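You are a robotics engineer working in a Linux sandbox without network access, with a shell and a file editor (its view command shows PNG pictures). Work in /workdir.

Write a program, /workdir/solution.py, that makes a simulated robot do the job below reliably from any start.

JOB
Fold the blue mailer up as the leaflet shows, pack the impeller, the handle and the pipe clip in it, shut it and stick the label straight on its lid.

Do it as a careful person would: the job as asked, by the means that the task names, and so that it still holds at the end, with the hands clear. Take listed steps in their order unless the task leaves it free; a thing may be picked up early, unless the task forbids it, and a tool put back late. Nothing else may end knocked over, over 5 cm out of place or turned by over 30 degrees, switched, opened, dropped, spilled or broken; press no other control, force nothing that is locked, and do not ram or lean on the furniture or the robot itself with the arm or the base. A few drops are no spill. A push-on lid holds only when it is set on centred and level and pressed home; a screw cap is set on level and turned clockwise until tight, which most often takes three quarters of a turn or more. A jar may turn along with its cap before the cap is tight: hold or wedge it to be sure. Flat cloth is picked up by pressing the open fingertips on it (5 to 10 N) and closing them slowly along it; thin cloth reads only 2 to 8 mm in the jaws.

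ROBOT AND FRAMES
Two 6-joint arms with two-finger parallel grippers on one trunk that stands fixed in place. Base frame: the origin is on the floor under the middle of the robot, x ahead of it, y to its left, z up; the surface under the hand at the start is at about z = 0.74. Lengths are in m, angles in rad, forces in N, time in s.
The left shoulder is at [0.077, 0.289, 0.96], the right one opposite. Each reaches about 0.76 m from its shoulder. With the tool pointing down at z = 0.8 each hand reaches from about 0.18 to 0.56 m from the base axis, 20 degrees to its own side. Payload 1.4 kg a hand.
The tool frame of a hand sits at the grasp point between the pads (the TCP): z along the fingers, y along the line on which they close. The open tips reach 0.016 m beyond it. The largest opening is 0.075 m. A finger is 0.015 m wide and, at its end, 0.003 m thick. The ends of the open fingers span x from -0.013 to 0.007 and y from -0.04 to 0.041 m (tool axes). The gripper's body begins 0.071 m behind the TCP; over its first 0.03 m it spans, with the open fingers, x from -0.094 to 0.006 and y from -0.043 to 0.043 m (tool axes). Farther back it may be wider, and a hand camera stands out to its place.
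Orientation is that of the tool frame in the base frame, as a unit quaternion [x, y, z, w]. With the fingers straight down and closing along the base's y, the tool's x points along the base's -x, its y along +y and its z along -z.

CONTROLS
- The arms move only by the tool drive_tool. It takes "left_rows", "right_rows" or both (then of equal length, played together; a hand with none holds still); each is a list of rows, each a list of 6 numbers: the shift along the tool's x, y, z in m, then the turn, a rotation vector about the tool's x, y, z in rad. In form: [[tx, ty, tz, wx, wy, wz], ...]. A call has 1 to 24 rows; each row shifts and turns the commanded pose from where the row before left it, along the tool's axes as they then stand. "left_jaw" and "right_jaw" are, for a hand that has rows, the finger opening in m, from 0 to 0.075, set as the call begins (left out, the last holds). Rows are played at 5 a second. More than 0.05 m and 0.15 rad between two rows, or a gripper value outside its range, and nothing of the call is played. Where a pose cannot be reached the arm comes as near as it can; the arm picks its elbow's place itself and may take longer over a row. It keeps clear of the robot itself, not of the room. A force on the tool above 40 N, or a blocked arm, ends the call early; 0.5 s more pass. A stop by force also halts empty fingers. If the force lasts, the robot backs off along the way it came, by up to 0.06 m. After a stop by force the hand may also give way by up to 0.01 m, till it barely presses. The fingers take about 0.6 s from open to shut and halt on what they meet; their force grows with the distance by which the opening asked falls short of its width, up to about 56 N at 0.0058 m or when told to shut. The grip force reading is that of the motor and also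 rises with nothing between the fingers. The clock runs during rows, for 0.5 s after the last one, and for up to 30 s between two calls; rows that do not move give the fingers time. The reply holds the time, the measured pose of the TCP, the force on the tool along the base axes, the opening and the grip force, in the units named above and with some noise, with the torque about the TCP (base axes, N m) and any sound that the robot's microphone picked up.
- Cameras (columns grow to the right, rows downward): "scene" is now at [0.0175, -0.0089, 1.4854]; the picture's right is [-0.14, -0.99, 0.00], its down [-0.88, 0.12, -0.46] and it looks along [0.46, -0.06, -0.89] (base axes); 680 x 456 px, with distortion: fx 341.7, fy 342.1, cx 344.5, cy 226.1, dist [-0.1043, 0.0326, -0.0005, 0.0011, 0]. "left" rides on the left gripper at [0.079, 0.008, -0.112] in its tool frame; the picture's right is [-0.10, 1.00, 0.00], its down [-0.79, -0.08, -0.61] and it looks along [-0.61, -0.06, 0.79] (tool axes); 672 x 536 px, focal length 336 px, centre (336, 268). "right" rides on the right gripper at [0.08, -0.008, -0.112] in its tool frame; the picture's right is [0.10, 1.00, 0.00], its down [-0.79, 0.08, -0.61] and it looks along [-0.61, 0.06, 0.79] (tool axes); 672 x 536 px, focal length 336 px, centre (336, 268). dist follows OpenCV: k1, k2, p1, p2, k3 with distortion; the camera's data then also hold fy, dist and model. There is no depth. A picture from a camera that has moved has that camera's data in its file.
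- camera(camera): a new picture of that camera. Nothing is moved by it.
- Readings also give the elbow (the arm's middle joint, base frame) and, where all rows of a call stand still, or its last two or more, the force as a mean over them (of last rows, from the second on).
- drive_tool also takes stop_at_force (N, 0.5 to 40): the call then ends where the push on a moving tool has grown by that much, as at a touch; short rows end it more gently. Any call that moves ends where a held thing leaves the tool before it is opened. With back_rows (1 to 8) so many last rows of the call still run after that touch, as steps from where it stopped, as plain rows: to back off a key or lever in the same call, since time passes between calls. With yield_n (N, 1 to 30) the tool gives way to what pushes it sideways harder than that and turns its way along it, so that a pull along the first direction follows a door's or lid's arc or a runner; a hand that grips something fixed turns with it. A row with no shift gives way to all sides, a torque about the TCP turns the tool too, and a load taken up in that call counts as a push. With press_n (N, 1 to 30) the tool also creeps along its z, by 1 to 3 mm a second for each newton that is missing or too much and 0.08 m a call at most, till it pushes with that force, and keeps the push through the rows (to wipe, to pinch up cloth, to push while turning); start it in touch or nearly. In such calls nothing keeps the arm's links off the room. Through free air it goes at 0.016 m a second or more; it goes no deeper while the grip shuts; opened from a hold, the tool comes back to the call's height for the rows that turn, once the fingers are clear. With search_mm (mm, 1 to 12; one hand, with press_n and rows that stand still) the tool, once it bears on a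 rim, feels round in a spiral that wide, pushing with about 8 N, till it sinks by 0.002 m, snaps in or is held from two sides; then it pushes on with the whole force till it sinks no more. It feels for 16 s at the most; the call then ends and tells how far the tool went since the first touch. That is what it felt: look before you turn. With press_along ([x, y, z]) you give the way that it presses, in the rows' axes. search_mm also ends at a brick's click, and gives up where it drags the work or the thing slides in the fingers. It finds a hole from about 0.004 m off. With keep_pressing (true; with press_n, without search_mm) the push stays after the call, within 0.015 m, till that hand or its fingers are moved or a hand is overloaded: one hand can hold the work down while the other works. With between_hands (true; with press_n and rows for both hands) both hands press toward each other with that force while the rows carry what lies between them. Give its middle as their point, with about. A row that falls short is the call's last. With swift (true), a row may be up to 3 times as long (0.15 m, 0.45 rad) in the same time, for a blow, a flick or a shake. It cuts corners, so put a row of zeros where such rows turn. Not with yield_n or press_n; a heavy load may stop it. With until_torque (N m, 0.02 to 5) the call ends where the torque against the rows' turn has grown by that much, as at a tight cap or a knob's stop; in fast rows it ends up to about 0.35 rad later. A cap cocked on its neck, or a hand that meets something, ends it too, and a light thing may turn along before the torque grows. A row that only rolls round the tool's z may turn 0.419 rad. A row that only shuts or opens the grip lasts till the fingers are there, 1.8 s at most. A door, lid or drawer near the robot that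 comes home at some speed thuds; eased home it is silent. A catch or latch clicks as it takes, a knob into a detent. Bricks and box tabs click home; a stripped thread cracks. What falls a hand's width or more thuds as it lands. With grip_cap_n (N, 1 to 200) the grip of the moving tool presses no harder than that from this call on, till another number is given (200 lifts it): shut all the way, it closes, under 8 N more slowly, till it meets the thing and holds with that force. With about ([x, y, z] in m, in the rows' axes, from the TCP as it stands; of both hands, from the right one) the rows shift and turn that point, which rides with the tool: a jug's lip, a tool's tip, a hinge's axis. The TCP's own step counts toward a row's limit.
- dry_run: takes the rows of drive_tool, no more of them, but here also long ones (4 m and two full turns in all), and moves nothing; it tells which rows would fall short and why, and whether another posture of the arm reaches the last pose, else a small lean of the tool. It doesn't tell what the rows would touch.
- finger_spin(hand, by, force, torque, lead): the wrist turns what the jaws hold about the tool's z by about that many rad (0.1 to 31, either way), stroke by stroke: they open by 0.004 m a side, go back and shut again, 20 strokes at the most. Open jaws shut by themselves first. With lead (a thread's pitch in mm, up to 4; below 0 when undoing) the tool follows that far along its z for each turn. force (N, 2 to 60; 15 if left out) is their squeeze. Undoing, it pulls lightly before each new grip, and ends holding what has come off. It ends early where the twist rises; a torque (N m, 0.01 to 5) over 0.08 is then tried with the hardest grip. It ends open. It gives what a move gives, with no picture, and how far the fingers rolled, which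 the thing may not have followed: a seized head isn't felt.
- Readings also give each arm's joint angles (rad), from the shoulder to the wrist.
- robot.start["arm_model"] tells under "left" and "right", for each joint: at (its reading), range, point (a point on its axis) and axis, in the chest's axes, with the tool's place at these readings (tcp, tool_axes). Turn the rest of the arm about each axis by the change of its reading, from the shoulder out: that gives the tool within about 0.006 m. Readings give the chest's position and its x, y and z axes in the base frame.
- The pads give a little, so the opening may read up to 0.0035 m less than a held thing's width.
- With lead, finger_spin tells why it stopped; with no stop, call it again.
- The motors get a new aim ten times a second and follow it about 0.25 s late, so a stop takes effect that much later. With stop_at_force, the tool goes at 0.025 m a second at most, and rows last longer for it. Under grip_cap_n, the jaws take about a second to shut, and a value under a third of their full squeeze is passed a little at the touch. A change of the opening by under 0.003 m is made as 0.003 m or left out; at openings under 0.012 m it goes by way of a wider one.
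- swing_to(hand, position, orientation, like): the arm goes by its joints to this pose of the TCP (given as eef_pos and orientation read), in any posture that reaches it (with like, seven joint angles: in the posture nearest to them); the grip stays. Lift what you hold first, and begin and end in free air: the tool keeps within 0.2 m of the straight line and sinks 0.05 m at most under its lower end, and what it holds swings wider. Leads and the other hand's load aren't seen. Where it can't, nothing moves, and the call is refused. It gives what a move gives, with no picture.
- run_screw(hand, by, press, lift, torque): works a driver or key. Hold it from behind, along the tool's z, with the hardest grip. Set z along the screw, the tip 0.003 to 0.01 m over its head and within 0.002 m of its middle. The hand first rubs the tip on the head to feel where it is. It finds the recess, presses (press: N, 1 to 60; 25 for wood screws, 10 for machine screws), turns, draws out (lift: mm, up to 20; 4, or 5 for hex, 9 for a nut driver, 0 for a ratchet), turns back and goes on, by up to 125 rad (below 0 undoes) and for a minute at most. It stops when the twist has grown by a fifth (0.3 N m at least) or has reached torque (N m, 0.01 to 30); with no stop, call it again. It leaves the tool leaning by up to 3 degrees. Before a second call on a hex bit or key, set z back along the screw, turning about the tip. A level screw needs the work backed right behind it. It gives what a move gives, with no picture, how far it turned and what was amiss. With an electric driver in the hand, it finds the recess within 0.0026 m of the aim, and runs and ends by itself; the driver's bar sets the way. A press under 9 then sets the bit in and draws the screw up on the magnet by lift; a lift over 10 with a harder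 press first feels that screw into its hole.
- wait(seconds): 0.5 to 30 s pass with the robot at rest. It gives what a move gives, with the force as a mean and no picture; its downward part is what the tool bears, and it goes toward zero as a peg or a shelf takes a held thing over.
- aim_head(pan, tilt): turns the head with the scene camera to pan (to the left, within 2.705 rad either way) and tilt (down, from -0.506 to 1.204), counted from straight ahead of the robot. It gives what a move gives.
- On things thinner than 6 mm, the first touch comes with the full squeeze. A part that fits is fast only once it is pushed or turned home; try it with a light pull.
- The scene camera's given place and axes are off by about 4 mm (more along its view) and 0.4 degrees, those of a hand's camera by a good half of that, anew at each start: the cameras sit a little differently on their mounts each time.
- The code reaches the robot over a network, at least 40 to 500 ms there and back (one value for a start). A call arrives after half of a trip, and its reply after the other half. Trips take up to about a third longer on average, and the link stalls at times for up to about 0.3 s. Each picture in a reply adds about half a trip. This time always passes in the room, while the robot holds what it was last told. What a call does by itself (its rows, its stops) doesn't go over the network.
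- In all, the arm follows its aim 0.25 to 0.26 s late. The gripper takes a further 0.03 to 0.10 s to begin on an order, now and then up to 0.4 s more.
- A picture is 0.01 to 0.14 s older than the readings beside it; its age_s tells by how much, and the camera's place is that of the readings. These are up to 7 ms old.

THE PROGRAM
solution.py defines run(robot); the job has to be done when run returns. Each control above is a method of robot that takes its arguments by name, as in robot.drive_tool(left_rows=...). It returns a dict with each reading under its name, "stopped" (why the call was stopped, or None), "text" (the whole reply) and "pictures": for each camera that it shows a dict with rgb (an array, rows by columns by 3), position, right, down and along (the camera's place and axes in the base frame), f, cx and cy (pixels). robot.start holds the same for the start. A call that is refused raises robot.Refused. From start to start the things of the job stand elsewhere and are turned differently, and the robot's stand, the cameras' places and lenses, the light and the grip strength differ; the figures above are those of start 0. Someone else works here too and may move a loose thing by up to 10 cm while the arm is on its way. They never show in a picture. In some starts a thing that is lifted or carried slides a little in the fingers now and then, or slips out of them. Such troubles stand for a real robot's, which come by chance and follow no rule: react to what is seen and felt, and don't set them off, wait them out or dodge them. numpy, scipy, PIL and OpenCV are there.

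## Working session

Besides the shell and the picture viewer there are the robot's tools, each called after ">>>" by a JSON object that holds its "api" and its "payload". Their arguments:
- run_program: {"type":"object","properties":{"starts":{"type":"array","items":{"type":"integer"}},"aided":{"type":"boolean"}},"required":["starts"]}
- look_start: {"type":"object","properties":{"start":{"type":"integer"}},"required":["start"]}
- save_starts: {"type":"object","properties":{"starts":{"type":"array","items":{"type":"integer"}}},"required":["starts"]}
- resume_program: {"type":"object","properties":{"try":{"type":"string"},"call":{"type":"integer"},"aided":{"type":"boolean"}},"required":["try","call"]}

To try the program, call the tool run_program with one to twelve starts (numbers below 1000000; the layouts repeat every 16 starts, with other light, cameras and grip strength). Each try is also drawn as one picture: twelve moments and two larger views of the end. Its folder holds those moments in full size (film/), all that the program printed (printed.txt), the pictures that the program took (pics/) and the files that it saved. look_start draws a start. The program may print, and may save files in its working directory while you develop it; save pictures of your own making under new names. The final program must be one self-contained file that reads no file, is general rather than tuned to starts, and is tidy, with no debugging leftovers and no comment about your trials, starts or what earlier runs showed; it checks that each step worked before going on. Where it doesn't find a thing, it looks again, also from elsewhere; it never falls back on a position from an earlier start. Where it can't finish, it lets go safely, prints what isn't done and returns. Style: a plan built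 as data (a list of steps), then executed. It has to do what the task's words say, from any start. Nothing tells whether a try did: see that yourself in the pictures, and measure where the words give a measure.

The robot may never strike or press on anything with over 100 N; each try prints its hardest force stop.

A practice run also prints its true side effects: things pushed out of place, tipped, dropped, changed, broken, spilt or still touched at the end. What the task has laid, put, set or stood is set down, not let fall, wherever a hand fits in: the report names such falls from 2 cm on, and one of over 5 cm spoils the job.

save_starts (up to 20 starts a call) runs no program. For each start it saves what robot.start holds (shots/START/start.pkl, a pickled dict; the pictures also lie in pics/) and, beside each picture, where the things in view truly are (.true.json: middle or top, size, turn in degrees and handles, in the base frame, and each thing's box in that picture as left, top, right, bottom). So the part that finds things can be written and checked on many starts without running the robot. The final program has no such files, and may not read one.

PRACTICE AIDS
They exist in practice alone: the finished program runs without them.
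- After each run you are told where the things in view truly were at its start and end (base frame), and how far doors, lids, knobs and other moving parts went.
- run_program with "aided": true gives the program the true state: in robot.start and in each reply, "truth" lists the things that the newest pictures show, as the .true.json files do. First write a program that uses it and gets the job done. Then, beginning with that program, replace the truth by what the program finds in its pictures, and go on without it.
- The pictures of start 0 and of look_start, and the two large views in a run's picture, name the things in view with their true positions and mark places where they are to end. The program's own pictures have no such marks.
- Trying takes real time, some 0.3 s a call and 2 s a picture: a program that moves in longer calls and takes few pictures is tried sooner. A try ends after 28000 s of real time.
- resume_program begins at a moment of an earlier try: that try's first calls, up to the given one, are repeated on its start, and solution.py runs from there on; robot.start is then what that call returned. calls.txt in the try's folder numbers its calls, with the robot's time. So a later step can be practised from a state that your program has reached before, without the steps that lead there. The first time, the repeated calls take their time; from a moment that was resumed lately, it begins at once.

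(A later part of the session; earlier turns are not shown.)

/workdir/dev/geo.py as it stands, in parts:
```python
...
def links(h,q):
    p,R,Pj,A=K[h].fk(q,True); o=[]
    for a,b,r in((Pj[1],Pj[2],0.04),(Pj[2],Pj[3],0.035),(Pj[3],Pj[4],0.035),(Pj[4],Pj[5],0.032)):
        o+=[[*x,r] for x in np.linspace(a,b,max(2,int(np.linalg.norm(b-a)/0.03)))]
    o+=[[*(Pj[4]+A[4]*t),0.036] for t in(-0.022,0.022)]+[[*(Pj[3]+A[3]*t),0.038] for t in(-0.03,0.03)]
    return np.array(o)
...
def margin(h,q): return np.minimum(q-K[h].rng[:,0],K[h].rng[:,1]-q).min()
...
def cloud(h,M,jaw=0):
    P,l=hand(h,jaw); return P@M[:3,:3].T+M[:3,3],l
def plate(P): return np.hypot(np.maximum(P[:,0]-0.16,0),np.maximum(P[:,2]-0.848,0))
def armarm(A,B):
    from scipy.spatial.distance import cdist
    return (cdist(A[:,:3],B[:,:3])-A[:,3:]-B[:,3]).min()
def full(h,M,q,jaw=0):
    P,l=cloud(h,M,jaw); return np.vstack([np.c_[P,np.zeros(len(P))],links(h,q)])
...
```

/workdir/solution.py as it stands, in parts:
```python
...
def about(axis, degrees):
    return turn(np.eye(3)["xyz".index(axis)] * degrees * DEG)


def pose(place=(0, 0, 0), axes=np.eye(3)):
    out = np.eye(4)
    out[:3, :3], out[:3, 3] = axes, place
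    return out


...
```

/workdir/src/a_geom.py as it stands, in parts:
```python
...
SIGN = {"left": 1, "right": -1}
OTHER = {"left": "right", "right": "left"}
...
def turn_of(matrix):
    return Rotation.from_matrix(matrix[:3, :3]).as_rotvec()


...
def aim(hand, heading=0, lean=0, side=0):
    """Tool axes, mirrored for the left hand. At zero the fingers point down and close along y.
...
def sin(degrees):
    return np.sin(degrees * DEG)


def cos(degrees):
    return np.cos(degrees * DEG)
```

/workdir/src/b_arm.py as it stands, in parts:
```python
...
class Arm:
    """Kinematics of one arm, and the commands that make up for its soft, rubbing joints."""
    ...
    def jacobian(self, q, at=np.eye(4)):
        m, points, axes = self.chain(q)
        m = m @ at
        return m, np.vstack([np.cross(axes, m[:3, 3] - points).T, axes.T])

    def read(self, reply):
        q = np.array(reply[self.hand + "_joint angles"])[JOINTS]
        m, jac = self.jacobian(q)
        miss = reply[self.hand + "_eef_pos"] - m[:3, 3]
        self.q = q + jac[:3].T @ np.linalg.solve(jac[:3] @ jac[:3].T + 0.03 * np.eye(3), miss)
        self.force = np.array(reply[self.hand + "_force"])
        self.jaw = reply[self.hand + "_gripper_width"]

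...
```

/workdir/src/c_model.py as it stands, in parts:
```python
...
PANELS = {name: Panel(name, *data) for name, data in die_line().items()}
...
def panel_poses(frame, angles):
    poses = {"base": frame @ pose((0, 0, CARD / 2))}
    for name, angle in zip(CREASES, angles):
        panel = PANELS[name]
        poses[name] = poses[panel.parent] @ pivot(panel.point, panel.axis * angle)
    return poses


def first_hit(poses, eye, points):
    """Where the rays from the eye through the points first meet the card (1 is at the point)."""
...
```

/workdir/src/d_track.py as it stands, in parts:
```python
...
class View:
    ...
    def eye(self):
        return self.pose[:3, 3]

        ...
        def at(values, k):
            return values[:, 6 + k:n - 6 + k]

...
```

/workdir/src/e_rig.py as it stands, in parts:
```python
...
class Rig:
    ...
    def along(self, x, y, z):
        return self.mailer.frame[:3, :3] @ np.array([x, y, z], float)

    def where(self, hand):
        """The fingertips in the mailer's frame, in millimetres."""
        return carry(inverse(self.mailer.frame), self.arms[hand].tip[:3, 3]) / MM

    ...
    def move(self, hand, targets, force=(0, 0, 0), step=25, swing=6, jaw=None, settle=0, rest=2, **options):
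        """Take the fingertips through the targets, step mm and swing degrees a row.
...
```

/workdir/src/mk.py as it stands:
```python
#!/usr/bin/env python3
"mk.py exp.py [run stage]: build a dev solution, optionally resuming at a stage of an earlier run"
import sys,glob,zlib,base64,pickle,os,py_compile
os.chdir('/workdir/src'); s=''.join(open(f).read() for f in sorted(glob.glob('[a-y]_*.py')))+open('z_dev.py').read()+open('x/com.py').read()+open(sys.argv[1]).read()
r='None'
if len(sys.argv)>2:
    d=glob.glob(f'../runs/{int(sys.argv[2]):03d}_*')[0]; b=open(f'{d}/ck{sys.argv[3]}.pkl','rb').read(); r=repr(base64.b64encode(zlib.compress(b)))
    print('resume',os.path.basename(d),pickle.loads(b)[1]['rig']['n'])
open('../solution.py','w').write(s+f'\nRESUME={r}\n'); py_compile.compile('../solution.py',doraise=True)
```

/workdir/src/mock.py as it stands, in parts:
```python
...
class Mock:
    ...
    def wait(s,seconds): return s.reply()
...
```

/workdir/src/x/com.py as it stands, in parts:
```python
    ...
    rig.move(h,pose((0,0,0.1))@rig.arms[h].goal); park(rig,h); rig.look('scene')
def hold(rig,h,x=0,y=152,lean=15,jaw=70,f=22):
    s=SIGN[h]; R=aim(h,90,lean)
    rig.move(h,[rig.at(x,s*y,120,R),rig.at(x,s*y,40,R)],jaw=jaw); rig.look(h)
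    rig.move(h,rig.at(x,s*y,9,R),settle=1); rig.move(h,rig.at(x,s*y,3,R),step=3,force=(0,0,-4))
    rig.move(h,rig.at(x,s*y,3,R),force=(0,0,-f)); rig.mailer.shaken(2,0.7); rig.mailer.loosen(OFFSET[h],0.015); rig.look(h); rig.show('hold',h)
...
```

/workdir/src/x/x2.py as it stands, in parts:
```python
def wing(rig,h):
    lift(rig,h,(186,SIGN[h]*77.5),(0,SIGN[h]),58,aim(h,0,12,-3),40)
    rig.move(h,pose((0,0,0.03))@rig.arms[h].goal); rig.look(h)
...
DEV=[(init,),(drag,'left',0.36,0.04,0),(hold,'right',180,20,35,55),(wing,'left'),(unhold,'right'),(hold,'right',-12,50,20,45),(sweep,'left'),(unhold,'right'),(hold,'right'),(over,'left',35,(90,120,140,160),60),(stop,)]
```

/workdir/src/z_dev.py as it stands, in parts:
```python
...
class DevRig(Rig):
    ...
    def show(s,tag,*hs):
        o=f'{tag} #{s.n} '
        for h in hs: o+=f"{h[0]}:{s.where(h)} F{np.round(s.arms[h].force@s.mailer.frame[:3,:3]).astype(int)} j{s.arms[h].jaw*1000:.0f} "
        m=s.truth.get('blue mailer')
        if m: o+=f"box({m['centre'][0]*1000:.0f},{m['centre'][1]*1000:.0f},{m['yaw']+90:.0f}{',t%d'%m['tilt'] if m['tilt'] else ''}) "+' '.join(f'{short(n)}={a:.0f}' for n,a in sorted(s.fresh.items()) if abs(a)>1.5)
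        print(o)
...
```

View /tmp/m.png

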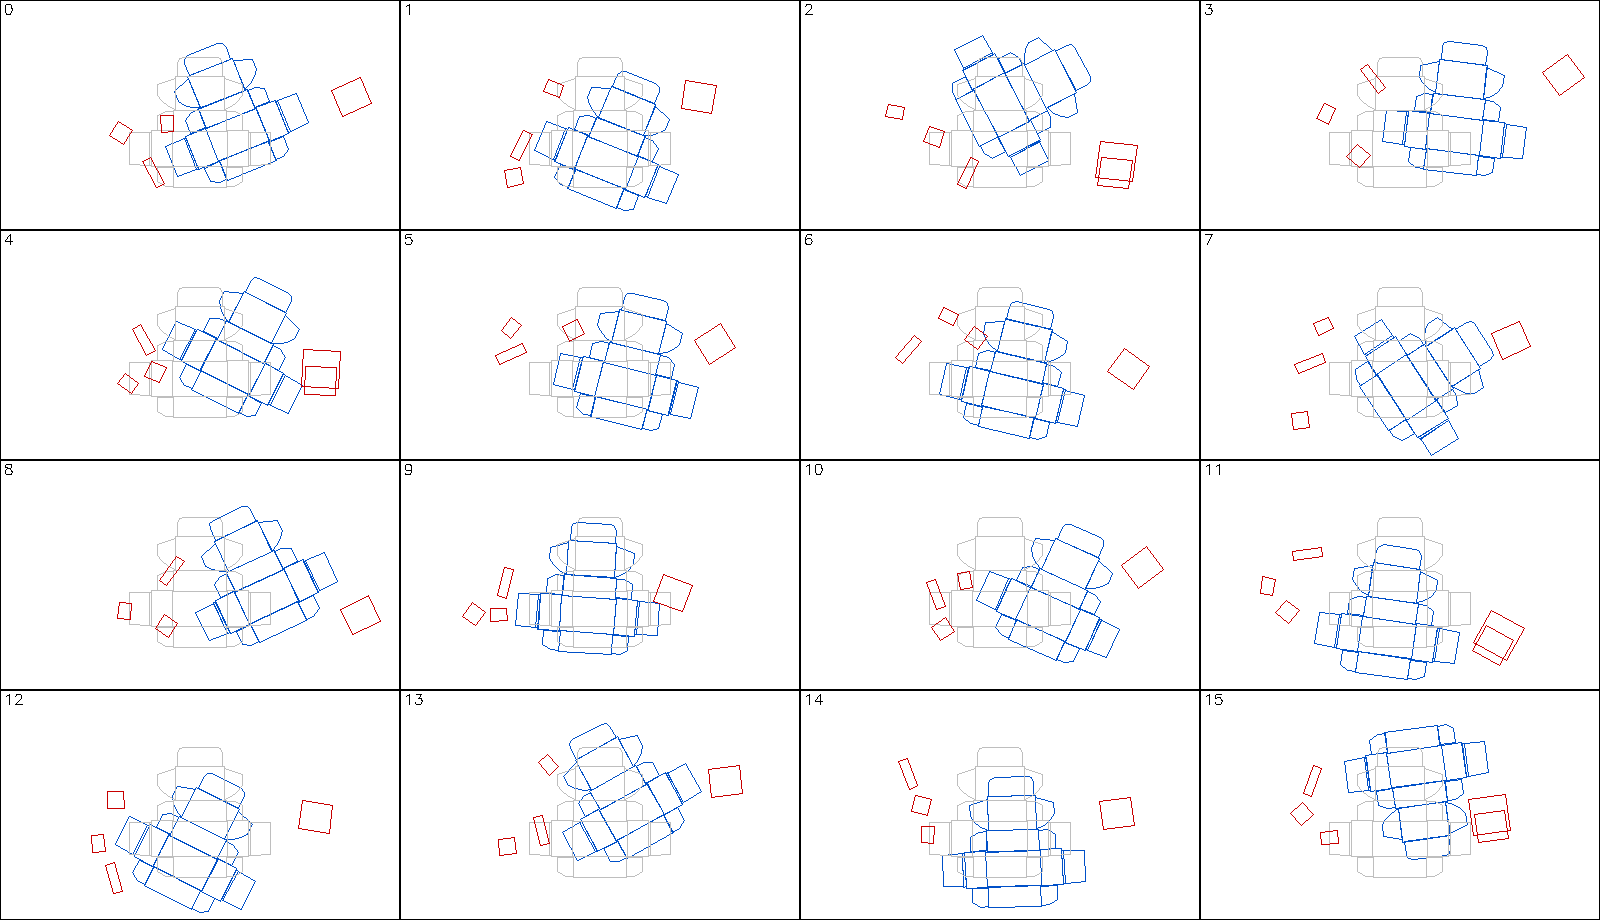

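```bash
cd /workdir/src; python3 - <<'E'
s=open('x/com.py').read()
s=s.replace("def hold(rig,h,x=0,y=152,lean=15,jaw=70,f=22):\n    s=SIGN[h]; R=aim(h,90,lean)","def hold(rig,h,x=0,y=152,lean=15,jaw=70,f=22,head=90):\n    s=SIGN[h]; R=aim(h,head,lean)")
open('x/com.py','w').write(s)
s=open('x/x2.py').read()
s=s[:s.index('DEV=')]+"DEV=[(init,),(drag,'left',0.35,0.03,0),(hold,'left',170,30,30,55,22,60),(wing,'right'),(unhold,'left'),(hold,'left',-12,50,20,45),(sweep,'right'),(unhold,'left'),(hold,'left'),(over,'right',35,(90,120,140,160),60),(stop,)]\n"
s=s.replace("aim(h,0,12,-3)","aim(h,0,15,-3)")
open('x/x2.py','w').write(s)
E
./mk.py x/x2.py; python3 mock.py 11
```

```text
== 0 init @0 t=0.0
== 1 drag left 0.35 0.03 0 @3 t=0
== 2 hold left 170 30 30 55 22 60 @14 t=0
== 3 wing right @20 t=0
== 4 unhold left @29 t=0
== 5 hold left -12 50 20 45 @32 t=0
== 6 sweep right @38 t=0
== 7 unhold left @53 t=0
== 8 hold left @56 t=0
== 9 over right 35 (90, 120, 140, 160) 60 @62 t=0
== 10 stop @73 t=0
```

>>> {"api": "run_program", "payload": {"starts": [11], "aided": true}}

```text
start 11: the program ran to its end; ended at 143 s after 82 calls; force stops 0; side effects: wp mailer back is still touched; wp mailer right back ear is still touched; wp mailer left side is still touched; picture: runs/023_start11/film.png
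truly, at the start (base frame, m): blue mailer middle [0.256, 0.042, 0.741], turned -98.0 degrees; impeller middle [0.341, 0.363, 0.748], turned -130.0 degrees; blue mailer inside top [0.26, 0.042, 0.743], turned -98.0 degrees; handle middle [0.527, 0.298, 0.748], turned 97.0 degrees; pipe clip middle [0.423, 0.427, 0.748], turned 170.0 degrees; label middle [0.232, -0.3, 0.815], turned -119.0 degrees; label feeder middle [0.264, -0.319, 0.777], turned -119.0 degrees; blue mailer right lid wing middle [0.419, -0.084, 0.741], turned to 0.0 degrees (shut 90.0, open 0.0); blue mailer right inner wall middle [0.228, -0.152, 0.741], turned to 0.0 degrees (shut 90.0, open 0.0); blue mailer right back ear middle [0.329, -0.079, 0.741], turned to 0.0 degrees (shut 90.0, open 0.0); blue mailer right wall top middle [0.234, -0.116, 0.741], turned to 0.0 degrees (shut 90.0, open 0.0); blue mailer right outer wall middle [0.239, -0.079, 0.741], turned to -0.0 degrees (shut 90.0, open 0.0); blue mailer lid middle [0.434, 0.017, 0.741], turned to -0.0 degrees (shut 90.0, open 0.0); blue mailer tuck flap middle [0.518, 0.006, 0.741], turned to -0.0 degrees (shut 90.0, open 0.0); blue mailer back wall middle [0.346, 0.03, 0.741], turned to -0.0 degrees (shut 90.0, open 0.0); blue mailer left inner wall middle [0.283, 0.237, 0.741], turned to 0.0 degrees (shut 90.0, open 0.0)
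truly, at the end (base frame, m): blue mailer middle [0.28, 0.078, 0.745], turned -119.0 degrees; impeller middle [0.341, 0.363, 0.748], turned -130.0 degrees; blue mailer inside top [0.283, 0.076, 0.747], turned -119.0 degrees; handle middle [0.527, 0.298, 0.748], turned 97.0 degrees; pipe clip middle [0.423, 0.427, 0.748], turned 170.0 degrees; label middle [0.232, -0.3, 0.815], turned -119.0 degrees; blue mailer left outer wall middle [0.339, 0.185, 0.741], turned to 2.3 degrees (shut 90.0, open 0.0); blue mailer right back ear middle [0.283, -0.047, 0.782], turned to 12.5 degrees (shut 90.0, open 0.0); blue mailer left wall top middle [0.358, 0.218, 0.741], turned to 0.7 degrees (shut 90.0, open 0.0); blue mailer left inner wall middle [0.376, 0.25, 0.742], turned to 0.0 degrees (shut 90.0, open 0.0); blue mailer left back ear middle [0.394, 0.142, 0.771], turned to 0.1 degrees (shut 90.0, open 0.0); blue mailer right outer wall middle [0.22, -0.029, 0.75], turned to -0.0 degrees (shut 90.0, open 0.0); blue mailer left front ear middle [0.256, 0.218, 0.742], turned to 2.1 degrees (shut 90.0, open 0.0); blue mailer right wall top middle [0.202, -0.061, 0.752], turned to -0.0 degrees (shut 90.0, open 0.0); blue mailer back wall middle [0.342, 0.045, 0.777], turned to 67.2 degrees (shut 90.0, open 0.0); blue mailer right lid wing middle [0.319, -0.054, 0.865], turned to 16.2 degrees (shut 90.0, open 0.0)
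truly, parts that move: blue mailer right lid wing turns from 90 (shut) to 0 (open) degrees: 0 at the start, 0 to 35.2 on the way, 16.2 at the end; blue mailer right inner wall turns from 90 (shut) to 0 (open) degrees: 0 at the start, 0 to 0 on the way, -0 at the end; blue mailer right back ear turns from 90 (shut) to 0 (open) degrees: 0 at the start, -1 to 12.5 on the way, 12.5 at the end; blue mailer right wall top turns from 90 (shut) to 0 (open) degrees: 0 at the start, 0 to 0 on the way, -0 at the end; blue mailer right outer wall turns from 90 (shut) to 0 (open) degrees: -0 at the start, -0 to -0 on the way, -0 at the end; blue mailer lid turns from 90 (shut) to 0 (open) degrees: -0 at the start, -1.7 to 6 on the way, -1 at the end; blue mailer tuck flap turns from 90 (shut) to 0 (open) degrees: -0 at the start, -0 to -0 on the way, 0 at the end; blue mailer back wall turns from 90 (shut) to 0 (open) degrees: -0 at the start, -0 to 88.3 on the way, 67.2 at the end
== 2 hold left 170 30 30 55 22 60 @15 t=27.6
  look17 left 154/166 d [-1.4  7.  -2.5]
  look22 left 130/156 d [ 5.  -6.   8.4]
hold #22 l:[167.7  30.2   4.3] F[-3 -1 24] j55 box(331,28,-8) 
== 3 wing right @22 t=40.2
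push #31 r:[ 184.9 -133.8    2. ] F[-5 -9  4] j0 box(331,28,-8) 
lifted #32 r:[ 184.6 -129.4   23. ] F[-2 -9  1] j0 box(331,28,-8) rw=20
free #33 r:[ 188. -139.   43.] F[5 3 0] j0 box(331,28,-8) rw=5
== 4 unhold left @35 t=63.3
== 5 hold left -12 50 20 45 @38 t=69.1
  look40 left 124/146 d [-2.   6.2 -3.4]
  look45 left 109/126 d [ 3.6 -2.6  3.5]
hold #45 l:[-12.7  49.7   4.9] F[ 0  1 26] j45 box(331,28,-8) rw=5
== 6 sweep right @45 t=79.1
low #52 r:[ 186.  -147.     3.8] F[-3  0  3] j0 box(331,28,-8) rw=5
in #53 r:[ 187.9 -130.7    2.6] F[-4 -6  5] j0 box(332,28,-8) rw=7
up #54 r:[ 191.1 -122.8   19.1] F[ 4 -4 -3] j0 box(333,29,-7) rw=21
up #55 r:[172.1 -99.9  39.5] F[ 1 -3  0] j0 box(333,29,-7) back=10 lid=3 rw=35
in #56 r:[168.1 -76.4  46.7] F[-1 -5  1] j0 box(334,29,-6) back=20 lid=6 rw=31
sweep #58 r:[137.2 -72.9  52.8] F[ 5 -2 -4] j0 box(334,29,-6) back=34 lid=6 rw=27
sweep #59 r:[110.6 -70.4  59.9] F[ 6 -1 -3] j0 box(334,29,-6) back=52 lid=3 rw=21
sweep #60 r:[ 74.1 -70.   69.4] F[ 5 -4  2] j0 box(334,29,-6) back=83 rw=16
  look61 left 55/76 d [ 0.1 -0.1  0.1]
  look62 right 127/159 d [-0.5 -5.7 -3. ]
off #64 r:[122.9 -72.7  31.1] F[-2 -4  3] j0 box(334,29,-6) back=37 rw=23
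== 7 unhold left @64 t=111.6
== 8 hold left @67 t=116.6
  look69 left 67/112 d [ 3.  -3.7  1.7]
  look74 left 95/103 d [  2.7 -10.8   0.5]
hold #74 l:[ -5.9 143.2   4.7] F[-3 -2 30] j69 box(331,38,-5) back=37 rw=17
== 9 over right 35 (90, 120, 140, 160) 60 @74 t=125.8
arc90 #75 r:[ 64.2 -64.8  62. ] F[ 6 -1  0] j0 box(330,39,-5) back=88 rw=16
arc120 #76 r:[ 36.8 -66.8  47.1] F[ 5  0 -2] j0 box(313,49,-13) back=84 lid=-2 rw=16
arc140 #77 r:[ 18.7 -69.6  28.5] F[ 4  0 -3] j0 box(301,57,-18) back=74 rw=16
arc160 #78 r:[  3.6 -74.    8.3] F[ 3  0 -2] j0 box(296,61,-21) back=68 rbe=11 rw=16
  look79 left 80/96 d [ -1.1 -14.8  -0. ]
  !! 82 None ["right hand out of reach, approached as far as the arm can: row 5 (row 5: the arm would meet the robot's body; short by 0.008 m and 0.035 rad)"]
EXC Trouble("the move was cut short: allow a turn about the tool's z of: [0.873, 0.0]\nchest position: [-0.0005, -0.0002, 0.9599]\nchest axes: [[1.0, 0.0, 0.0005], [0.0, 1.0, 0.0003], [-0.0005, -0.0003, 1.0]]\nhead pan, tilt: [0.159, 1.011]") [('over', 711), ('move', 583), ('play', 566)]
```

```bash
cd /workdir/src; cat >> x/x2.py <<'E'
def creep(rig,h):
    s=SIGN[h]
    def p(a,r=52): return rig.at(56.5+r*cos(a)+7*sin(a),s*66,1.5+r*sin(a)-5*cos(a),aim(h,0,np.interp(a,[30,70],[10,0]),np.interp(a,[20,60,130,160],[68,72,68,58])))
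    for T in (0,10,30,120):
        As=np.arange(40,96,5)
        rig.move(h,[p(a) for a in As],step=6,force=[rig.along(-sin(a),0,cos(a))*a/20 for a in As]); rig.show(f'arc',h)
        for k in range(max(1,T//30)):
            if T: rig.wait(min(T,30)); rig.show(f'held',h)
        rig.move(h,[p(a) for a in range(90,29,-5)],step=10); rig.show(f'back after {T}',h)
    rig.wait(30); rig.show('later',h)
DEV[7:]=[(creep,'right'),(stop,)]
E
./mk.py x/x2.py 23 7; python3 mock.py 11
```

```text
resume 023_start11 64
== 7 creep right @64 t=111.6
== 8 stop @79 t=0
```

>>> {"api": "resume_program", "payload": {"try": "023_start11", "call": 64, "aided": true}}

```text
start 11: the program ran to its end; ended at 338 s after 15 calls; force stops 0; side effects: wp mailer is still touched; wp mailer right dust is still touched; wp mailer right back ear is still touched; picture: runs/024_start11/film.png
truly, at the start (base frame, m): blue mailer middle [0.256, 0.042, 0.741], turned -98.0 degrees; impeller middle [0.341, 0.363, 0.748], turned -130.0 degrees; blue mailer inside top [0.26, 0.042, 0.743], turned -98.0 degrees; handle middle [0.527, 0.298, 0.748], turned 97.0 degrees; pipe clip middle [0.423, 0.427, 0.748], turned 170.0 degrees; label middle [0.232, -0.3, 0.815], turned -119.0 degrees; label feeder middle [0.264, -0.319, 0.777], turned -119.0 degrees; blue mailer right lid wing middle [0.419, -0.084, 0.741], turned to 0.0 degrees (shut 90.0, open 0.0); blue mailer right inner wall middle [0.228, -0.152, 0.741], turned to 0.0 degrees (shut 90.0, open 0.0); blue mailer right back ear middle [0.329, -0.079, 0.741], turned to 0.0 degrees (shut 90.0, open 0.0); blue mailer right wall top middle [0.234, -0.116, 0.741], turned to 0.0 degrees (shut 90.0, open 0.0); blue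 mailer right outer wall middle [0.239, -0.079, 0.741], turned to -0.0 degrees (shut 90.0, open 0.0); blue mailer lid middle [0.434, 0.017, 0.741], turned to -0.0 degrees (shut 90.0, open 0.0); blue mailer tuck flap middle [0.518, 0.006, 0.741], turned to -0.0 degrees (shut 90.0, open 0.0); blue mailer back wall middle [0.346, 0.03, 0.741], turned to -0.0 degrees (shut 90.0, open 0.0); blue mailer left inner wall middle [0.283, 0.237, 0.741], turned to 0.0 degrees (shut 90.0, open 0.0)
truly, at the end (base frame, m): blue mailer middle [0.327, 0.029, 0.741], turned -100.0 degrees; impeller middle [0.341, 0.363, 0.748], turned -130.0 degrees; handle middle [0.527, 0.298, 0.748], turned 97.0 degrees; label middle [0.232, -0.3, 0.815], turned -119.0 degrees; blue mailer right back ear middle [0.384, -0.093, 0.767], turned to 1.4 degrees (shut 90.0, open 0.0); blue mailer left outer wall middle [0.348, 0.149, 0.741], turned to 0.0 degrees (shut 90.0, open 0.0); blue mailer back wall middle [0.404, 0.015, 0.768], turned to 50.0 degrees (shut 90.0, open 0.0); blue mailer right lid wing middle [0.438, -0.093, 0.841], turned to 18.0 degrees (shut 90.0, open 0.0); blue mailer front wall middle [0.238, 0.044, 0.742], turned to 0.0 degrees (shut 90.0, open 0.0); blue mailer left front ear middle [0.258, 0.152, 0.742], turned to 0.0 degrees (shut 90.0, open 0.0); blue mailer lid middle [0.461, 0.006, 0.836], turned to -0.1 degrees (shut 90.0, open 0.0); blue mailer left back ear middle [0.422, 0.124, 0.767], turned to 0.0 degrees (shut 90.0, open 0.0); blue mailer left wall top middle [0.354, 0.186, 0.741], turned to -0.0 degrees (shut 90.0, open 0.0); blue mailer right outer wall middle [0.306, -0.092, 0.741], turned to -0.0 degrees (shut 90.0, open 0.0); blue mailer right wall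 top middle [0.3, -0.129, 0.741], turned to -0.0 degrees (shut 90.0, open 0.0); blue mailer left inner wall middle [0.361, 0.222, 0.741], turned to -0.0 degrees (shut 90.0, open 0.0)
truly, parts that move: blue mailer right lid wing turns from 90 (shut) to 0 (open) degrees: 0 at the start, 0 to 35.2 on the way, 18 at the end; blue mailer right inner wall turns from 90 (shut) to 0 (open) degrees: 0 at the start, 0 to 0 on the way, 0 at the end; blue mailer right back ear turns from 90 (shut) to 0 (open) degrees: 0 at the start, -0.7 to 2.8 on the way, 1.4 at the end; blue mailer right wall top turns from 90 (shut) to 0 (open) degrees: 0 at the start, 0 to 0 on the way, -0 at the end; blue mailer right outer wall turns from 90 (shut) to 0 (open) degrees: -0 at the start, -0 to -0 on the way, -0 at the end; blue mailer lid turns from 90 (shut) to 0 (open) degrees: -0 at the start, -10.5 to 6 on the way, -0.1 at the end; blue mailer tuck flap turns from 90 (shut) to 0 (open) degrees: -0 at the start, -0 to -0 on the way, 0 at the end; blue mailer back wall turns from 90 (shut) to 0 (open) degrees: -0 at the start, -0 to 89.1 on the way, 50 at the end
== 7 creep right @64 t=111.6
arc #65 r:[ 64.  -64.8  61.1] F[ 7  1 -2] j0 box(333,29,-7) back=89 lid=-10 rw=16
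back after 0 #66 r:[113.5 -65.9  28.4] F[ 2 -1  4] j0 box(333,29,-7) back=49 rbe=3 rw=16
arc #67 r:[ 61.5 -66.6  50.7] F[ 8  0 -4] j0 box(330,28,-8) back=87 lid=-8 rw=16
held #68 r:[ 60.9 -66.7  50.7] F[ 6 -1 -3] j0 box(330,28,-8) back=87 lid=-8 rw=16
back after 10 #69 r:[105.9 -65.7  23.1] F[ 2 -1  2] j0 box(330,28,-8) back=51 rbe=2 rw=16
arc #70 r:[ 61.  -64.4  51.7] F[ 8  1 -2] j0 box(330,28,-9) back=87 lid=-7 rw=16
held #71 r:[ 59.7 -64.7  51.9] F[ 5  1 -3] j0 box(329,28,-9) back=87 lid=-8 rw=16
back after 30 #72 r:[105.  -66.5  22.5] F[ 2 -1  1] j0 box(329,28,-9) back=51 rw=18
arc #73 r:[ 60.3 -65.   51.2] F[ 6  1 -4] j0 box(329,28,-9) back=86 lid=-7 rw=16
held #74 r:[ 58.7 -65.4  51.3] F[ 6  1 -3] j0 box(328,28,-9) back=87 lid=-7 rw=16
held #75 r:[ 58.3 -65.7  51.5] F[ 5  0 -2] j0 box(328,28,-9) back=87 lid=-7 rw=16
held #76 r:[ 57.7 -65.7  51.8] F[ 5 -1 -2] j0 box(327,29,-10) back=87 lid=-7 rw=16
held #77 r:[ 57.  -65.7  51.9] F[ 5  1 -3] j0 box(327,29,-10) back=87 lid=-7 rw=16
back after 120 #78 r:[101.9 -66.7  20.9] F[ 1 -2  2] j0 box(327,29,-10) back=50 rw=18
later #79 r:[101.8 -66.5  19.9] F[1 0 1] j0 box(327,29,-10) back=50 rw=18
== 8 stop @79 t=337.6
```

```bash
cd /workdir; ls runs/024_start11/ runs/024_start11/film; cat dev/mont.py; python3 -c "
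import cv2;print(cv2.imread('runs/024_start11/film.png').shape)"
```

```text
runs/024_start11/:
calls.txt
ck7.pkl
ck8.pkl
film
film.png
printed.txt
solution.py

runs/024_start11/film:
00_0s.png
01_20s.png
02_34s.png
03_51s.png
04_66s.png
05_84s.png
06_97s.png
07_116s.png
08_134s.png
09_211s.png
10_272s.png
11_338s.png
import sys,cv2,numpy as np,os
# usage: mont.py out cols scale files...   (hand pictures are turned upright)
out,cols,sc=sys.argv[1],int(sys.argv[2]),float(sys.argv[3]); ims=[]
for f in sys.argv[4:]:
    im=cv2.imread(f)
    if f.endswith(('_left.png','_right.png')): im=im[::-1,::-1].copy()
    im=cv2.resize(im,None,fx=sc,fy=sc,interpolation=cv2.INTER_AREA if sc<1 else cv2.INTER_CUBIC)
    cv2.putText(im,os.path.basename(f)[:-4],(3,14),0,0.5,(0,255,255),1); ims.append(im)
H=max(i.shape[0] for i in ims);W=max(i.shape[1] for i in ims)
g=np.zeros((H*((len(ims)+cols-1)//cols),W*cols,3),np.uint8)
for k,i in enumerate(ims): g[k//cols*H:k//cols*H+i.shape[0],k%cols*W:k%cols*W+i.shape[1]]=i
cv2.imwrite(out,g)
(1000, 1280, 3)
```

View /workdir/runs/024_start11/film.png

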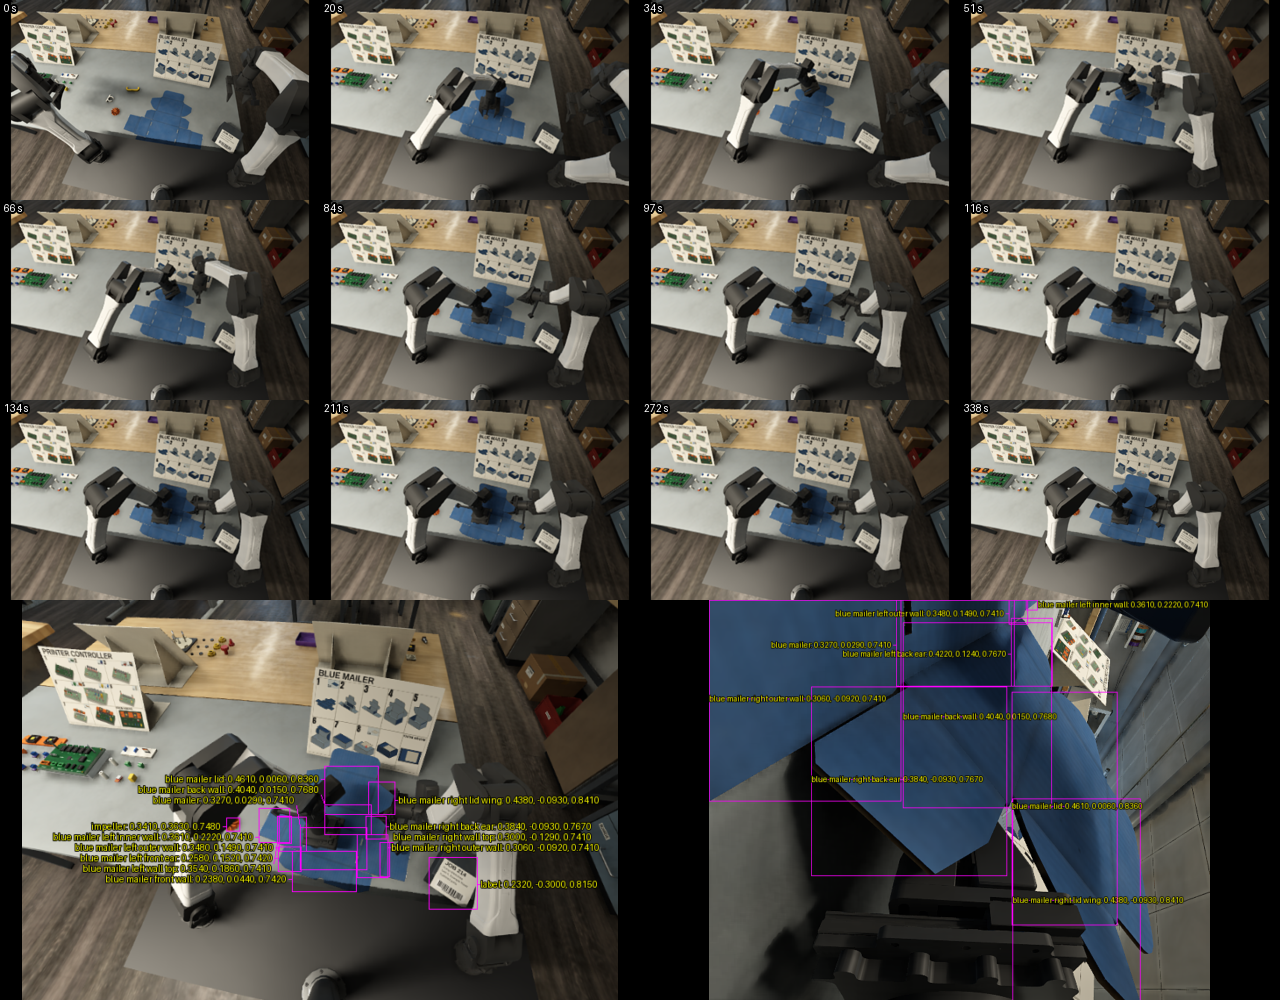

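```bash
cd /workdir/dev; cat > g2.py <<'E'
"clearance checks in the terms of solution.py"
import sys,os; sys.path[:0]=['/workdir','/workdir/dev']; os.chdir('/workdir/dev')
import geo,numpy as np,cv2,solution as S
from solution import aim,pose,about,sin,cos
def P(x,y,z,R): return pose(np.array([x,y,z])/1000,R)
def F(x=0.35,y=0.02,yaw=0): return pose((x,y,0.74),about('z',yaw))
def save(d): cv2.imwrite('/tmp/m.png',np.hstack(d))
check=geo.check
E
python3 - <<'E'
from g2 import *
d=[]
check(F(.333,.029,-7),dict(back=89),{'left':(P(-12,50,4,aim('left',90,20)),0.045),'right':(P(64,-65,61,aim('right',0,0,72)),0)},'run24',d)
for a in(90,120,147):
  for lean,side in((0,45),):
    check(F(),dict(back=a,wingR=16),{'left':(P(-10,140,3,aim('left',90,42)),0.07),'right':(P(56.5+55*cos(a)+3*sin(a),60,55*sin(a)-3*cos(a),aim('right',45,0,35)),0)},f'a{a}',d if a!=120 else None)
save(d)
E
```

```text
run24 |l m0.94 pl116 tb74 lid-8 tuck-18 |r m0.43 pl104 tb44 back5 lid9 bearR-0 wingR-1 |aa69
a90 |l m0.70 pl124 tb26 wingL9 |r IK!0.032 pl228 tb93 lid-1 tuck-20 wingR-1 |aa62
a120 |l m0.70 pl124 tb26 bearL2 wingL0 |r IK!0.016 pl199 tb87  |aa46
a147 |l m0.70 pl124 tb26 wingL-1 |r m0.07 pl177 tb70  |aa27
```

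View /tmp/m.png

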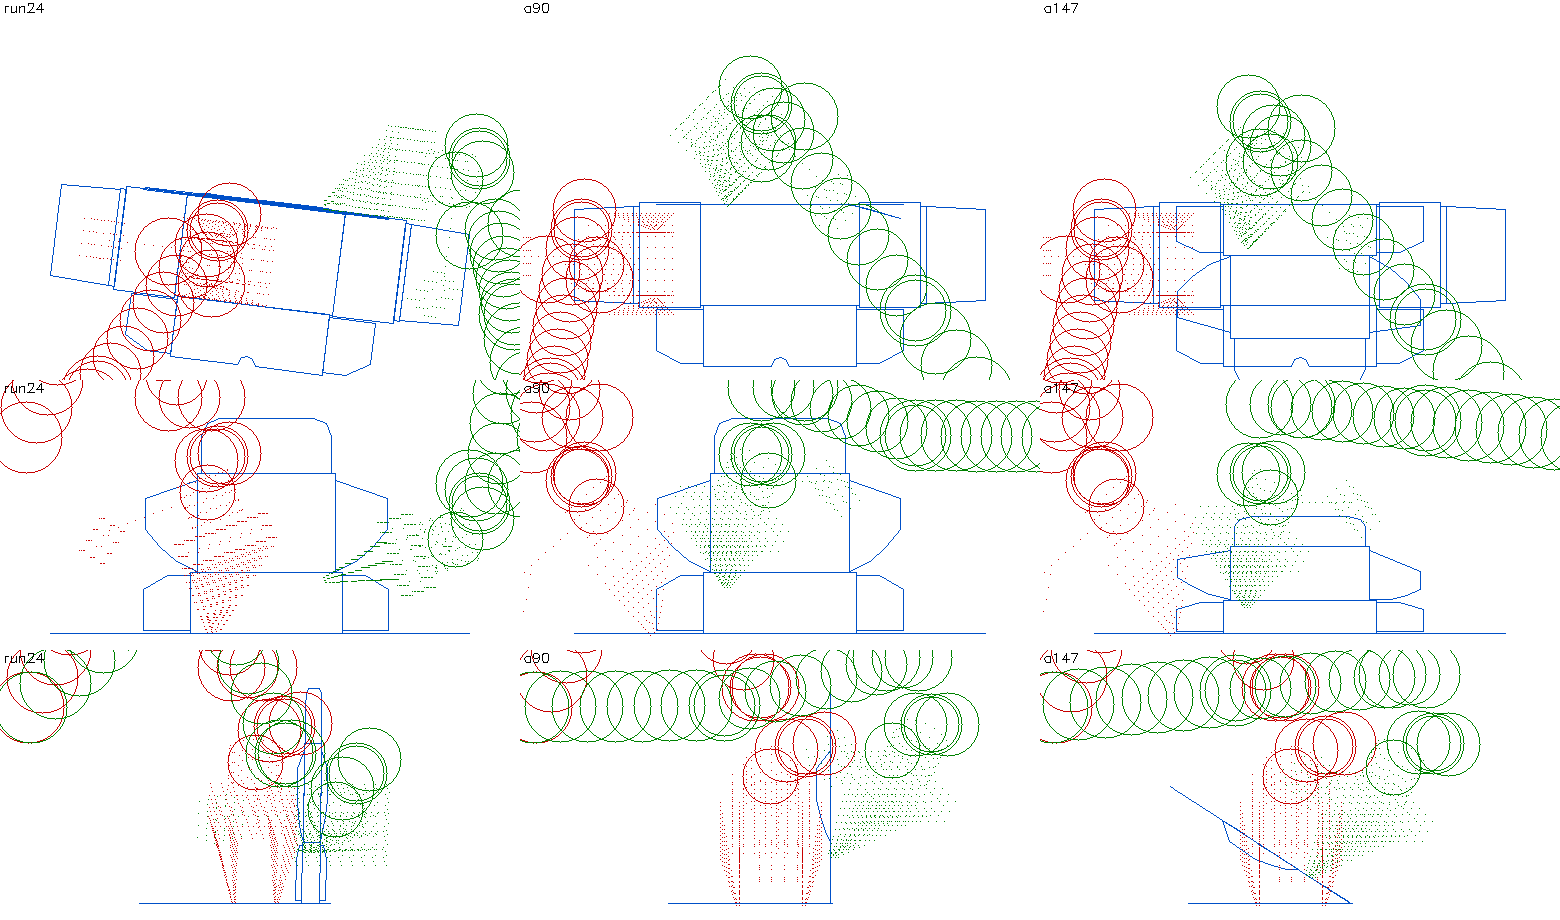

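```bash
cd /workdir/dev; cat >> g2.py <<'E'
import itertools
ARM={h:S.Arm(h,geo.S0) for h in S.HANDS}
def pd(fr,Pw,skip=()):
    "min distance of points to each convex panel (approx outside corners)"
    o={}
    for n,M in fr.items():
        if n in skip: continue
        p=S.PANELS[n]; Q=(Pw[:,:3]-M[:3,3])@M[:3,:3]; e=np.maximum((Q@p.normals.T-p.reach).max(1),0)
        o[n]=(np.hypot(e,Q[:,2])-0.0015-(Pw[:,3] if Pw.shape[1]>3 else 0))
    return o
NAME={''.join(w[0] for w in n.split()) if ' ' in n else n:n for n in S.CREASES}
def frames(Fm,ang):
    a={NAME[k]:v for k,v in ang.items()}
    return S.panel_poses(Fm,[a.get(n,0)*S.DEG for n in S.CREASES])
def iks(h,M,q=None):
    a=ARM[h]; d=M[:2,3]-[0.06,0.3*S.SIGN[h]]
    for q0 in([] if q is None else [q])+[np.array([-np.arctan2(d[1],d[0]),0.5,1.5,1.0,1.57,r]) for r in(0,1.4,-1.4)]:
        r=solve(a,M,q0)
        if r is not None: return r
def solve(a,target,q):
    w=np.array([1,1,1,.2,.2,.2]); last=9
    for k in range(25):
        m,jac=a.jacobian(q,S.TIP); miss=w*np.r_[target[:3,3]-m[:3,3],cv2.Rodrigues(target[:3,:3]@m[:3,:3].T)[0].ravel()]; e=np.linalg.norm(miss)
        if e<3e-4: return q
        if k>5 and e>0.93*last: return None
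        last=e; jac=w[:,None]*jac; st=np.linalg.solve(jac.T@jac+1e-4*np.eye(6),jac.T@miss)
        q=np.clip(q+st*min(1,0.6/np.abs(st).max()),*(a.limits+[0.03,-0.03]).T)
def handclear(h,M,jaw,fr,extra=None):
    Pw,l=geo.cloud(h,M,jaw); Q=Pw[l>0]; ll=l[l>0]; out={'plate':geo.plate(Pw).min()-0.012,'table':Pw[l>1,2].min()-0.743}
    dep=((M[:3,3]-Q)@M[:3,2]); k=np.where(ll==1,np.clip(0.07/np.maximum(dep,0.02),1,3),1)
    for n,d in pd(fr,Q).items(): out[n]=(d*k).min()
    if extra: out['x']=extra(Pw)
    return out
def body(h,M,jaw,q=None):
    q=iks(h,M,q); return (None,None) if q is None else (q,geo.full(h,M,q,jaw))
def score(h,Fm,samples,R,others=None,floor=-1,extra=None):
    worst=(1,''); Ms=[Fm@P(*s[0],R) for s in samples]; frs=[s[3] for s in samples]
    for M,s,fr in zip(Ms,samples,frs):
        worst=min(worst,*[(v,k) for k,v in handclear(h,M,s[2]/1000,fr,extra).items()])
        if worst[0]<floor: return worst
    q=None
    for i,(M,s,fr) in enumerate(zip(Ms,samples,frs)):
        q=iks(h,M,q)
        if q is None: return(-1,'ik')
        L=geo.links(h,q); worst=min(worst,(geo.margin(h,q)/10-0.003,'joint'),(geo.plate(L[:,:3]).min()-0.045,'lplate'),*[(d.min(),'L'+n) for n,d in pd(fr,L).items()])
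        if others is not None:
            A=geo.full(h,M,q,s[2]/1000)
            for B in others: worst=min(worst,(geo.armarm(A[::2],B[::2])-0.015,'arm'))
        if worst[0]<floor: return worst
    return worst
def best(h,Fms,samples,others=None,H=range(-90,181,22),L=range(-30,71,14),Sd=range(-70,81,15),top=4,tag='',extra=None):
    "samples: (xyz, angles, jaw); others: list of (pose in mailer frame, jaw mm) of the other hand"
    Fms=Fms if isinstance(Fms,list) else [Fms]
    pre=[]
    for Fm in Fms:
        ob=None
        if others:
            ob=[body(S.OTHER[h],Fm@M,j/1000)[1] for M,j in others]
            if any(b is None for b in ob): print(tag,'other hand unreachable'); return
        pre.append((Fm,[(*s,frames(Fm,s[1])) for s in samples],ob))
    def sc(o,floor):
        w=(1,'')
        for Fm,ss,ob in pre:
            w=min(w,score(h,Fm,ss,aim(h,*o),ob,floor,extra))
            if w[0]<floor: break
        return w
    res=[]; floor=-0.012
    G=list(itertools.product(H,L,Sd)); np.random.default_rng(0).shuffle(G)
    for o in G:
        w=sc(o,floor)
        if w[0]>=floor: res.append((w,tuple(o))); res.sort(reverse=True); floor=max(floor,res[min(len(res)-1,25)][0][0] if len(res)>25 else -1)
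    out=[]
    for w,o in res:
        if any(np.linalg.norm(S.turn_of(aim(h,*o).T@aim(h,*p)))<0.6 for _,p in out): continue
        for st in(8,4):
            for _ in range(6):
                c=[tuple(np.add(o,st*sg*np.eye(3,dtype=int)[k])) for k in range(3) for sg in(1,-1)]
                c=[p for p in c if min(H)<=p[0]<=max(H) and min(L)<=p[1]<=max(L) and min(Sd)<=p[2]<=max(Sd)]
                w2,o2=max((sc(p,w[0]),p) for p in c)
                if w2[0]<=w[0]+1e-4: break
                w,o=w2,o2
        out.append((w,o))
        if len(out)>=top: break
    print(tag,' | '.join(f'{tuple(map(int,o))} {w[0]*1e3:.0f} {w[1]}' for w,o in sorted(out,reverse=True)),flush=True)
def rate(h,Fm,samples,o,others=None):
    ob=[body(S.OTHER[h],Fm@M,j/1000)[1] for M,j in others] if others else None
    w=score(h,Fm,[(*s,frames(Fm,s[1])) for s in samples],aim(h,*o) if len(np.shape(o))==1 else o,ob); return f'{w[0]*1e3:.0f} {w[1]}'
def onback(a,r,y,off=5): return (56.5+r*cos(a)+off*sin(a),y,1.5+r*sin(a)-off*cos(a))
E
cat > t1.py <<'E'
from g2 import *
import time;t=time.time()
Fm=F(0.35,0.03)
for x,y in((-30,-70),(0,-100),(-10,-140),(-25,0),(-25,-40)):
  for top in (120,147):
    best('right',Fm,[((x,y,3),dict(back=a,lw=16),30) for a in(top,top-15,top-30,90)],tag=f'holder {x},{y} to {top}',top=3)
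print(time.time()-t)
E
cat > t2.py <<'E'
from g2 import *
Fm=F(0.35,0.03)
for a,y in((90,50),(90,0),(90,-50),(105,0),(105,-50),(120,-50),(147,-50)):
    best('left',Fm,[(onback(a,62,y),dict(back=a,lw=16),0)],tag=f'pusher {a},{y}',top=3)
E
export OMP_NUM_THREADS=1; python3 t1.py > /tmp/o1 & python3 t2.py > /tmp/o2; wait; cat /tmp/o1 /tmp/o2
```

```text
holder -30,-70 to 120 (94, 40, -25) 14 right front ear | (152, 2, -40) 12 right outer | (-68, -6, 35) 12 right outer
holder -30,-70 to 147 (108, 26, -40) -0 lid | (156, 4, -40) -1 tuck | (-90, -30, -25) -2 table
holder 0,-100 to 120 (130, 2, -40) 11 right wing | (106, -2, -40) 10 Ltuck | (-72, 6, 39) 9 right wing
holder 0,-100 to 147 (-68, -6, 35) -1 right back ear | (64, 40, 20) -1 right back ear | (16, 40, 35) -1 right wing
holder -10,-140 to 120 (-58, 2, 35) 20 right wing | (-24, -2, 35) 18 right inner | (152, -12, -25) 15 right wing
holder -10,-140 to 147 (-62, -16, 20) 15 right inner | (-16, -2, 35) 12 right wing | (42, 32, 35) 7 right inner
holder -25,0 to 120 (94, 6, -36) 18 front | (130, 8, -40) 0 right wing | (152, -16, -10) -1 lid
holder -25,0 to 147 (20, -16, 50) -3 base | (68, -2, -55) -7 Llid | (130, 26, -55) -9 Lright wing
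holder -25,-40 to 120 (90, 6, -36) 18 front | (122, 2, -40) 12 base | (104, 40, -33) 3 base
holder -25,-40 to 147 (130, 26, -40) -2 right wing | (86, 26, 50) -3 lid | (-2, -30, 16) -3 Llid
69.57765364646912
pusher 90,50 (56, 40, -59) 35 lid | (122, -30, -59) 33 table | (-42, 54, 50) 33 table
pusher 90,0 (42, 54, -51) 35 lid | (122, -30, -59) 33 table | (-54, 32, 65) 27 lplate
pusher 90,-50 (42, 54, -51) 35 lid | (122, -30, -59) 33 table | (-46, 40, 61) 27 lid
pusher 105,0 (86, 2, -70) 22 lplate | (-46, 50, 61) 20 lid | (108, 32, 20) 18 lid
pusher 105,-50 (64, 26, -70) 18 lplate | (108, 36, 20) 17 lid | (38, 68, -44) 14 table
pusher 120,-50 (108, 40, 20) 33 lid | (-38, -30, 5) 33 lid | (-60, -28, -10) 32 lid
pusher 147,-50 (64, 12, 20) 60 lid | (2, -12, 20) 58 lid | (108, 12, 5) 53 lid
```

```bash
cd /workdir/dev; python3 - <<'E'
s=open('g2.py').read()
s=s.replace("    if extra: out['x']=extra(Pw)","    if (S.first_hit(fr,M[:3,3]-0.002*M[:3,2],Q[::3])<1).any(): out['cross']=-0.02\n    if extra: out['x']=extra(Pw)")
open('g2.py','w').write(s)
E
cat > t1.py <<'E'
from g2 import *
Fm=[F(0.35,0.0,5),F(0.36,0.08,-5)]
for x,y in((-10,-135),(-10,-150),(20,-150),(-10,-200)):
    best('right',Fm,[((x,y,3),dict(back=a,lw=16),60) for a in(150,135,120,105,90)],tag=f'holder2 {x},{y}',top=3,Sd=[0],H=range(-90,181,15),L=range(-30,71,10))
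    best('right',Fm,[((x,y,3),dict(back=a,lw=16),0) for a in(150,135,120,105,90)],tag=f'holder1 {x},{y}',top=3)
for x,y in((35,-20),(35,-55)):
    best('right',Fm,[((x,y,3),dict(back=92,front=a,lw=16),0) for a in(150,120,90,0)],tag=f'holder for front {x},{y}',top=3)
E
cat > t2.py <<'E'
from g2 import *
Fm=[F(0.35,0.0,5),F(0.36,0.08,-5)]
for y in(20,-20,-50):
  for As in((45,70),(70,90,110),(110,130,150),(80,100,120,150)):
    best('left',Fm,[(onback(a,62,y),dict(back=a,lw=16),0) for a in As],tag=f'pusher {As},{y}',top=3)
E
export OMP_NUM_THREADS=1; python3 t1.py > /tmp/o1 & python3 t2.py > /tmp/o2; wait; cat /tmp/o1 /tmp/o2
```

```text
holder2 -10,-135 
holder1 -10,-135 (-6, -4, 42) 22 right wing | (-46, -16, 35) 14 table | (-68, -2, 50) 8 plate
holder2 -10,-150 (105, 50, 0) 2 table
holder1 -10,-150 (-10, -2, 39) 29 right wing | (-54, -16, 20) 25 right wing | (108, 40, -40) 11 right wing
holder2 20,-150 (90, 50, 0) 2 table
holder1 20,-150 (-2, -2, 35) 30 right wing | (2, -2, 35) 30 right wing | (-30, -16, 24) 25 table
holder2 -10,-200 (-30, -16, 0) 31 right back ear | (90, 36, 0) 30 right wing | (-79, -26, 0) 26 table
holder1 -10,-200 (-2, -2, 20) 49 right wing | (-46, -6, 20) 45 right wing | (64, 26, 35) 30 table
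holder for front 35,-20 
holder for front 35,-55 
pusher (45, 70),20 
pusher (70, 90, 110),20 
pusher (110, 130, 150),20 (46, -2, 20) 22 left wing | (-60, -30, -10) 20 lid | (98, 20, 20) 19 joint
pusher (80, 100, 120, 150),20 
pusher (45, 70),-20 
pusher (70, 90, 110),-20 
pusher (110, 130, 150),-20 (-60, -30, -10) 20 lid | (100, 26, 20) 20 lid | (86, 40, 35) 19 joint
pusher (80, 100, 120, 150),-20 
pusher (45, 70),-50 
pusher (70, 90, 110),-50 
pusher (110, 130, 150),-50 (-60, -30, -10) 20 lid | (72, 12, 24) 18 joint | (108, 54, 20) 15 joint
pusher (80, 100, 120, 150),-50 
```

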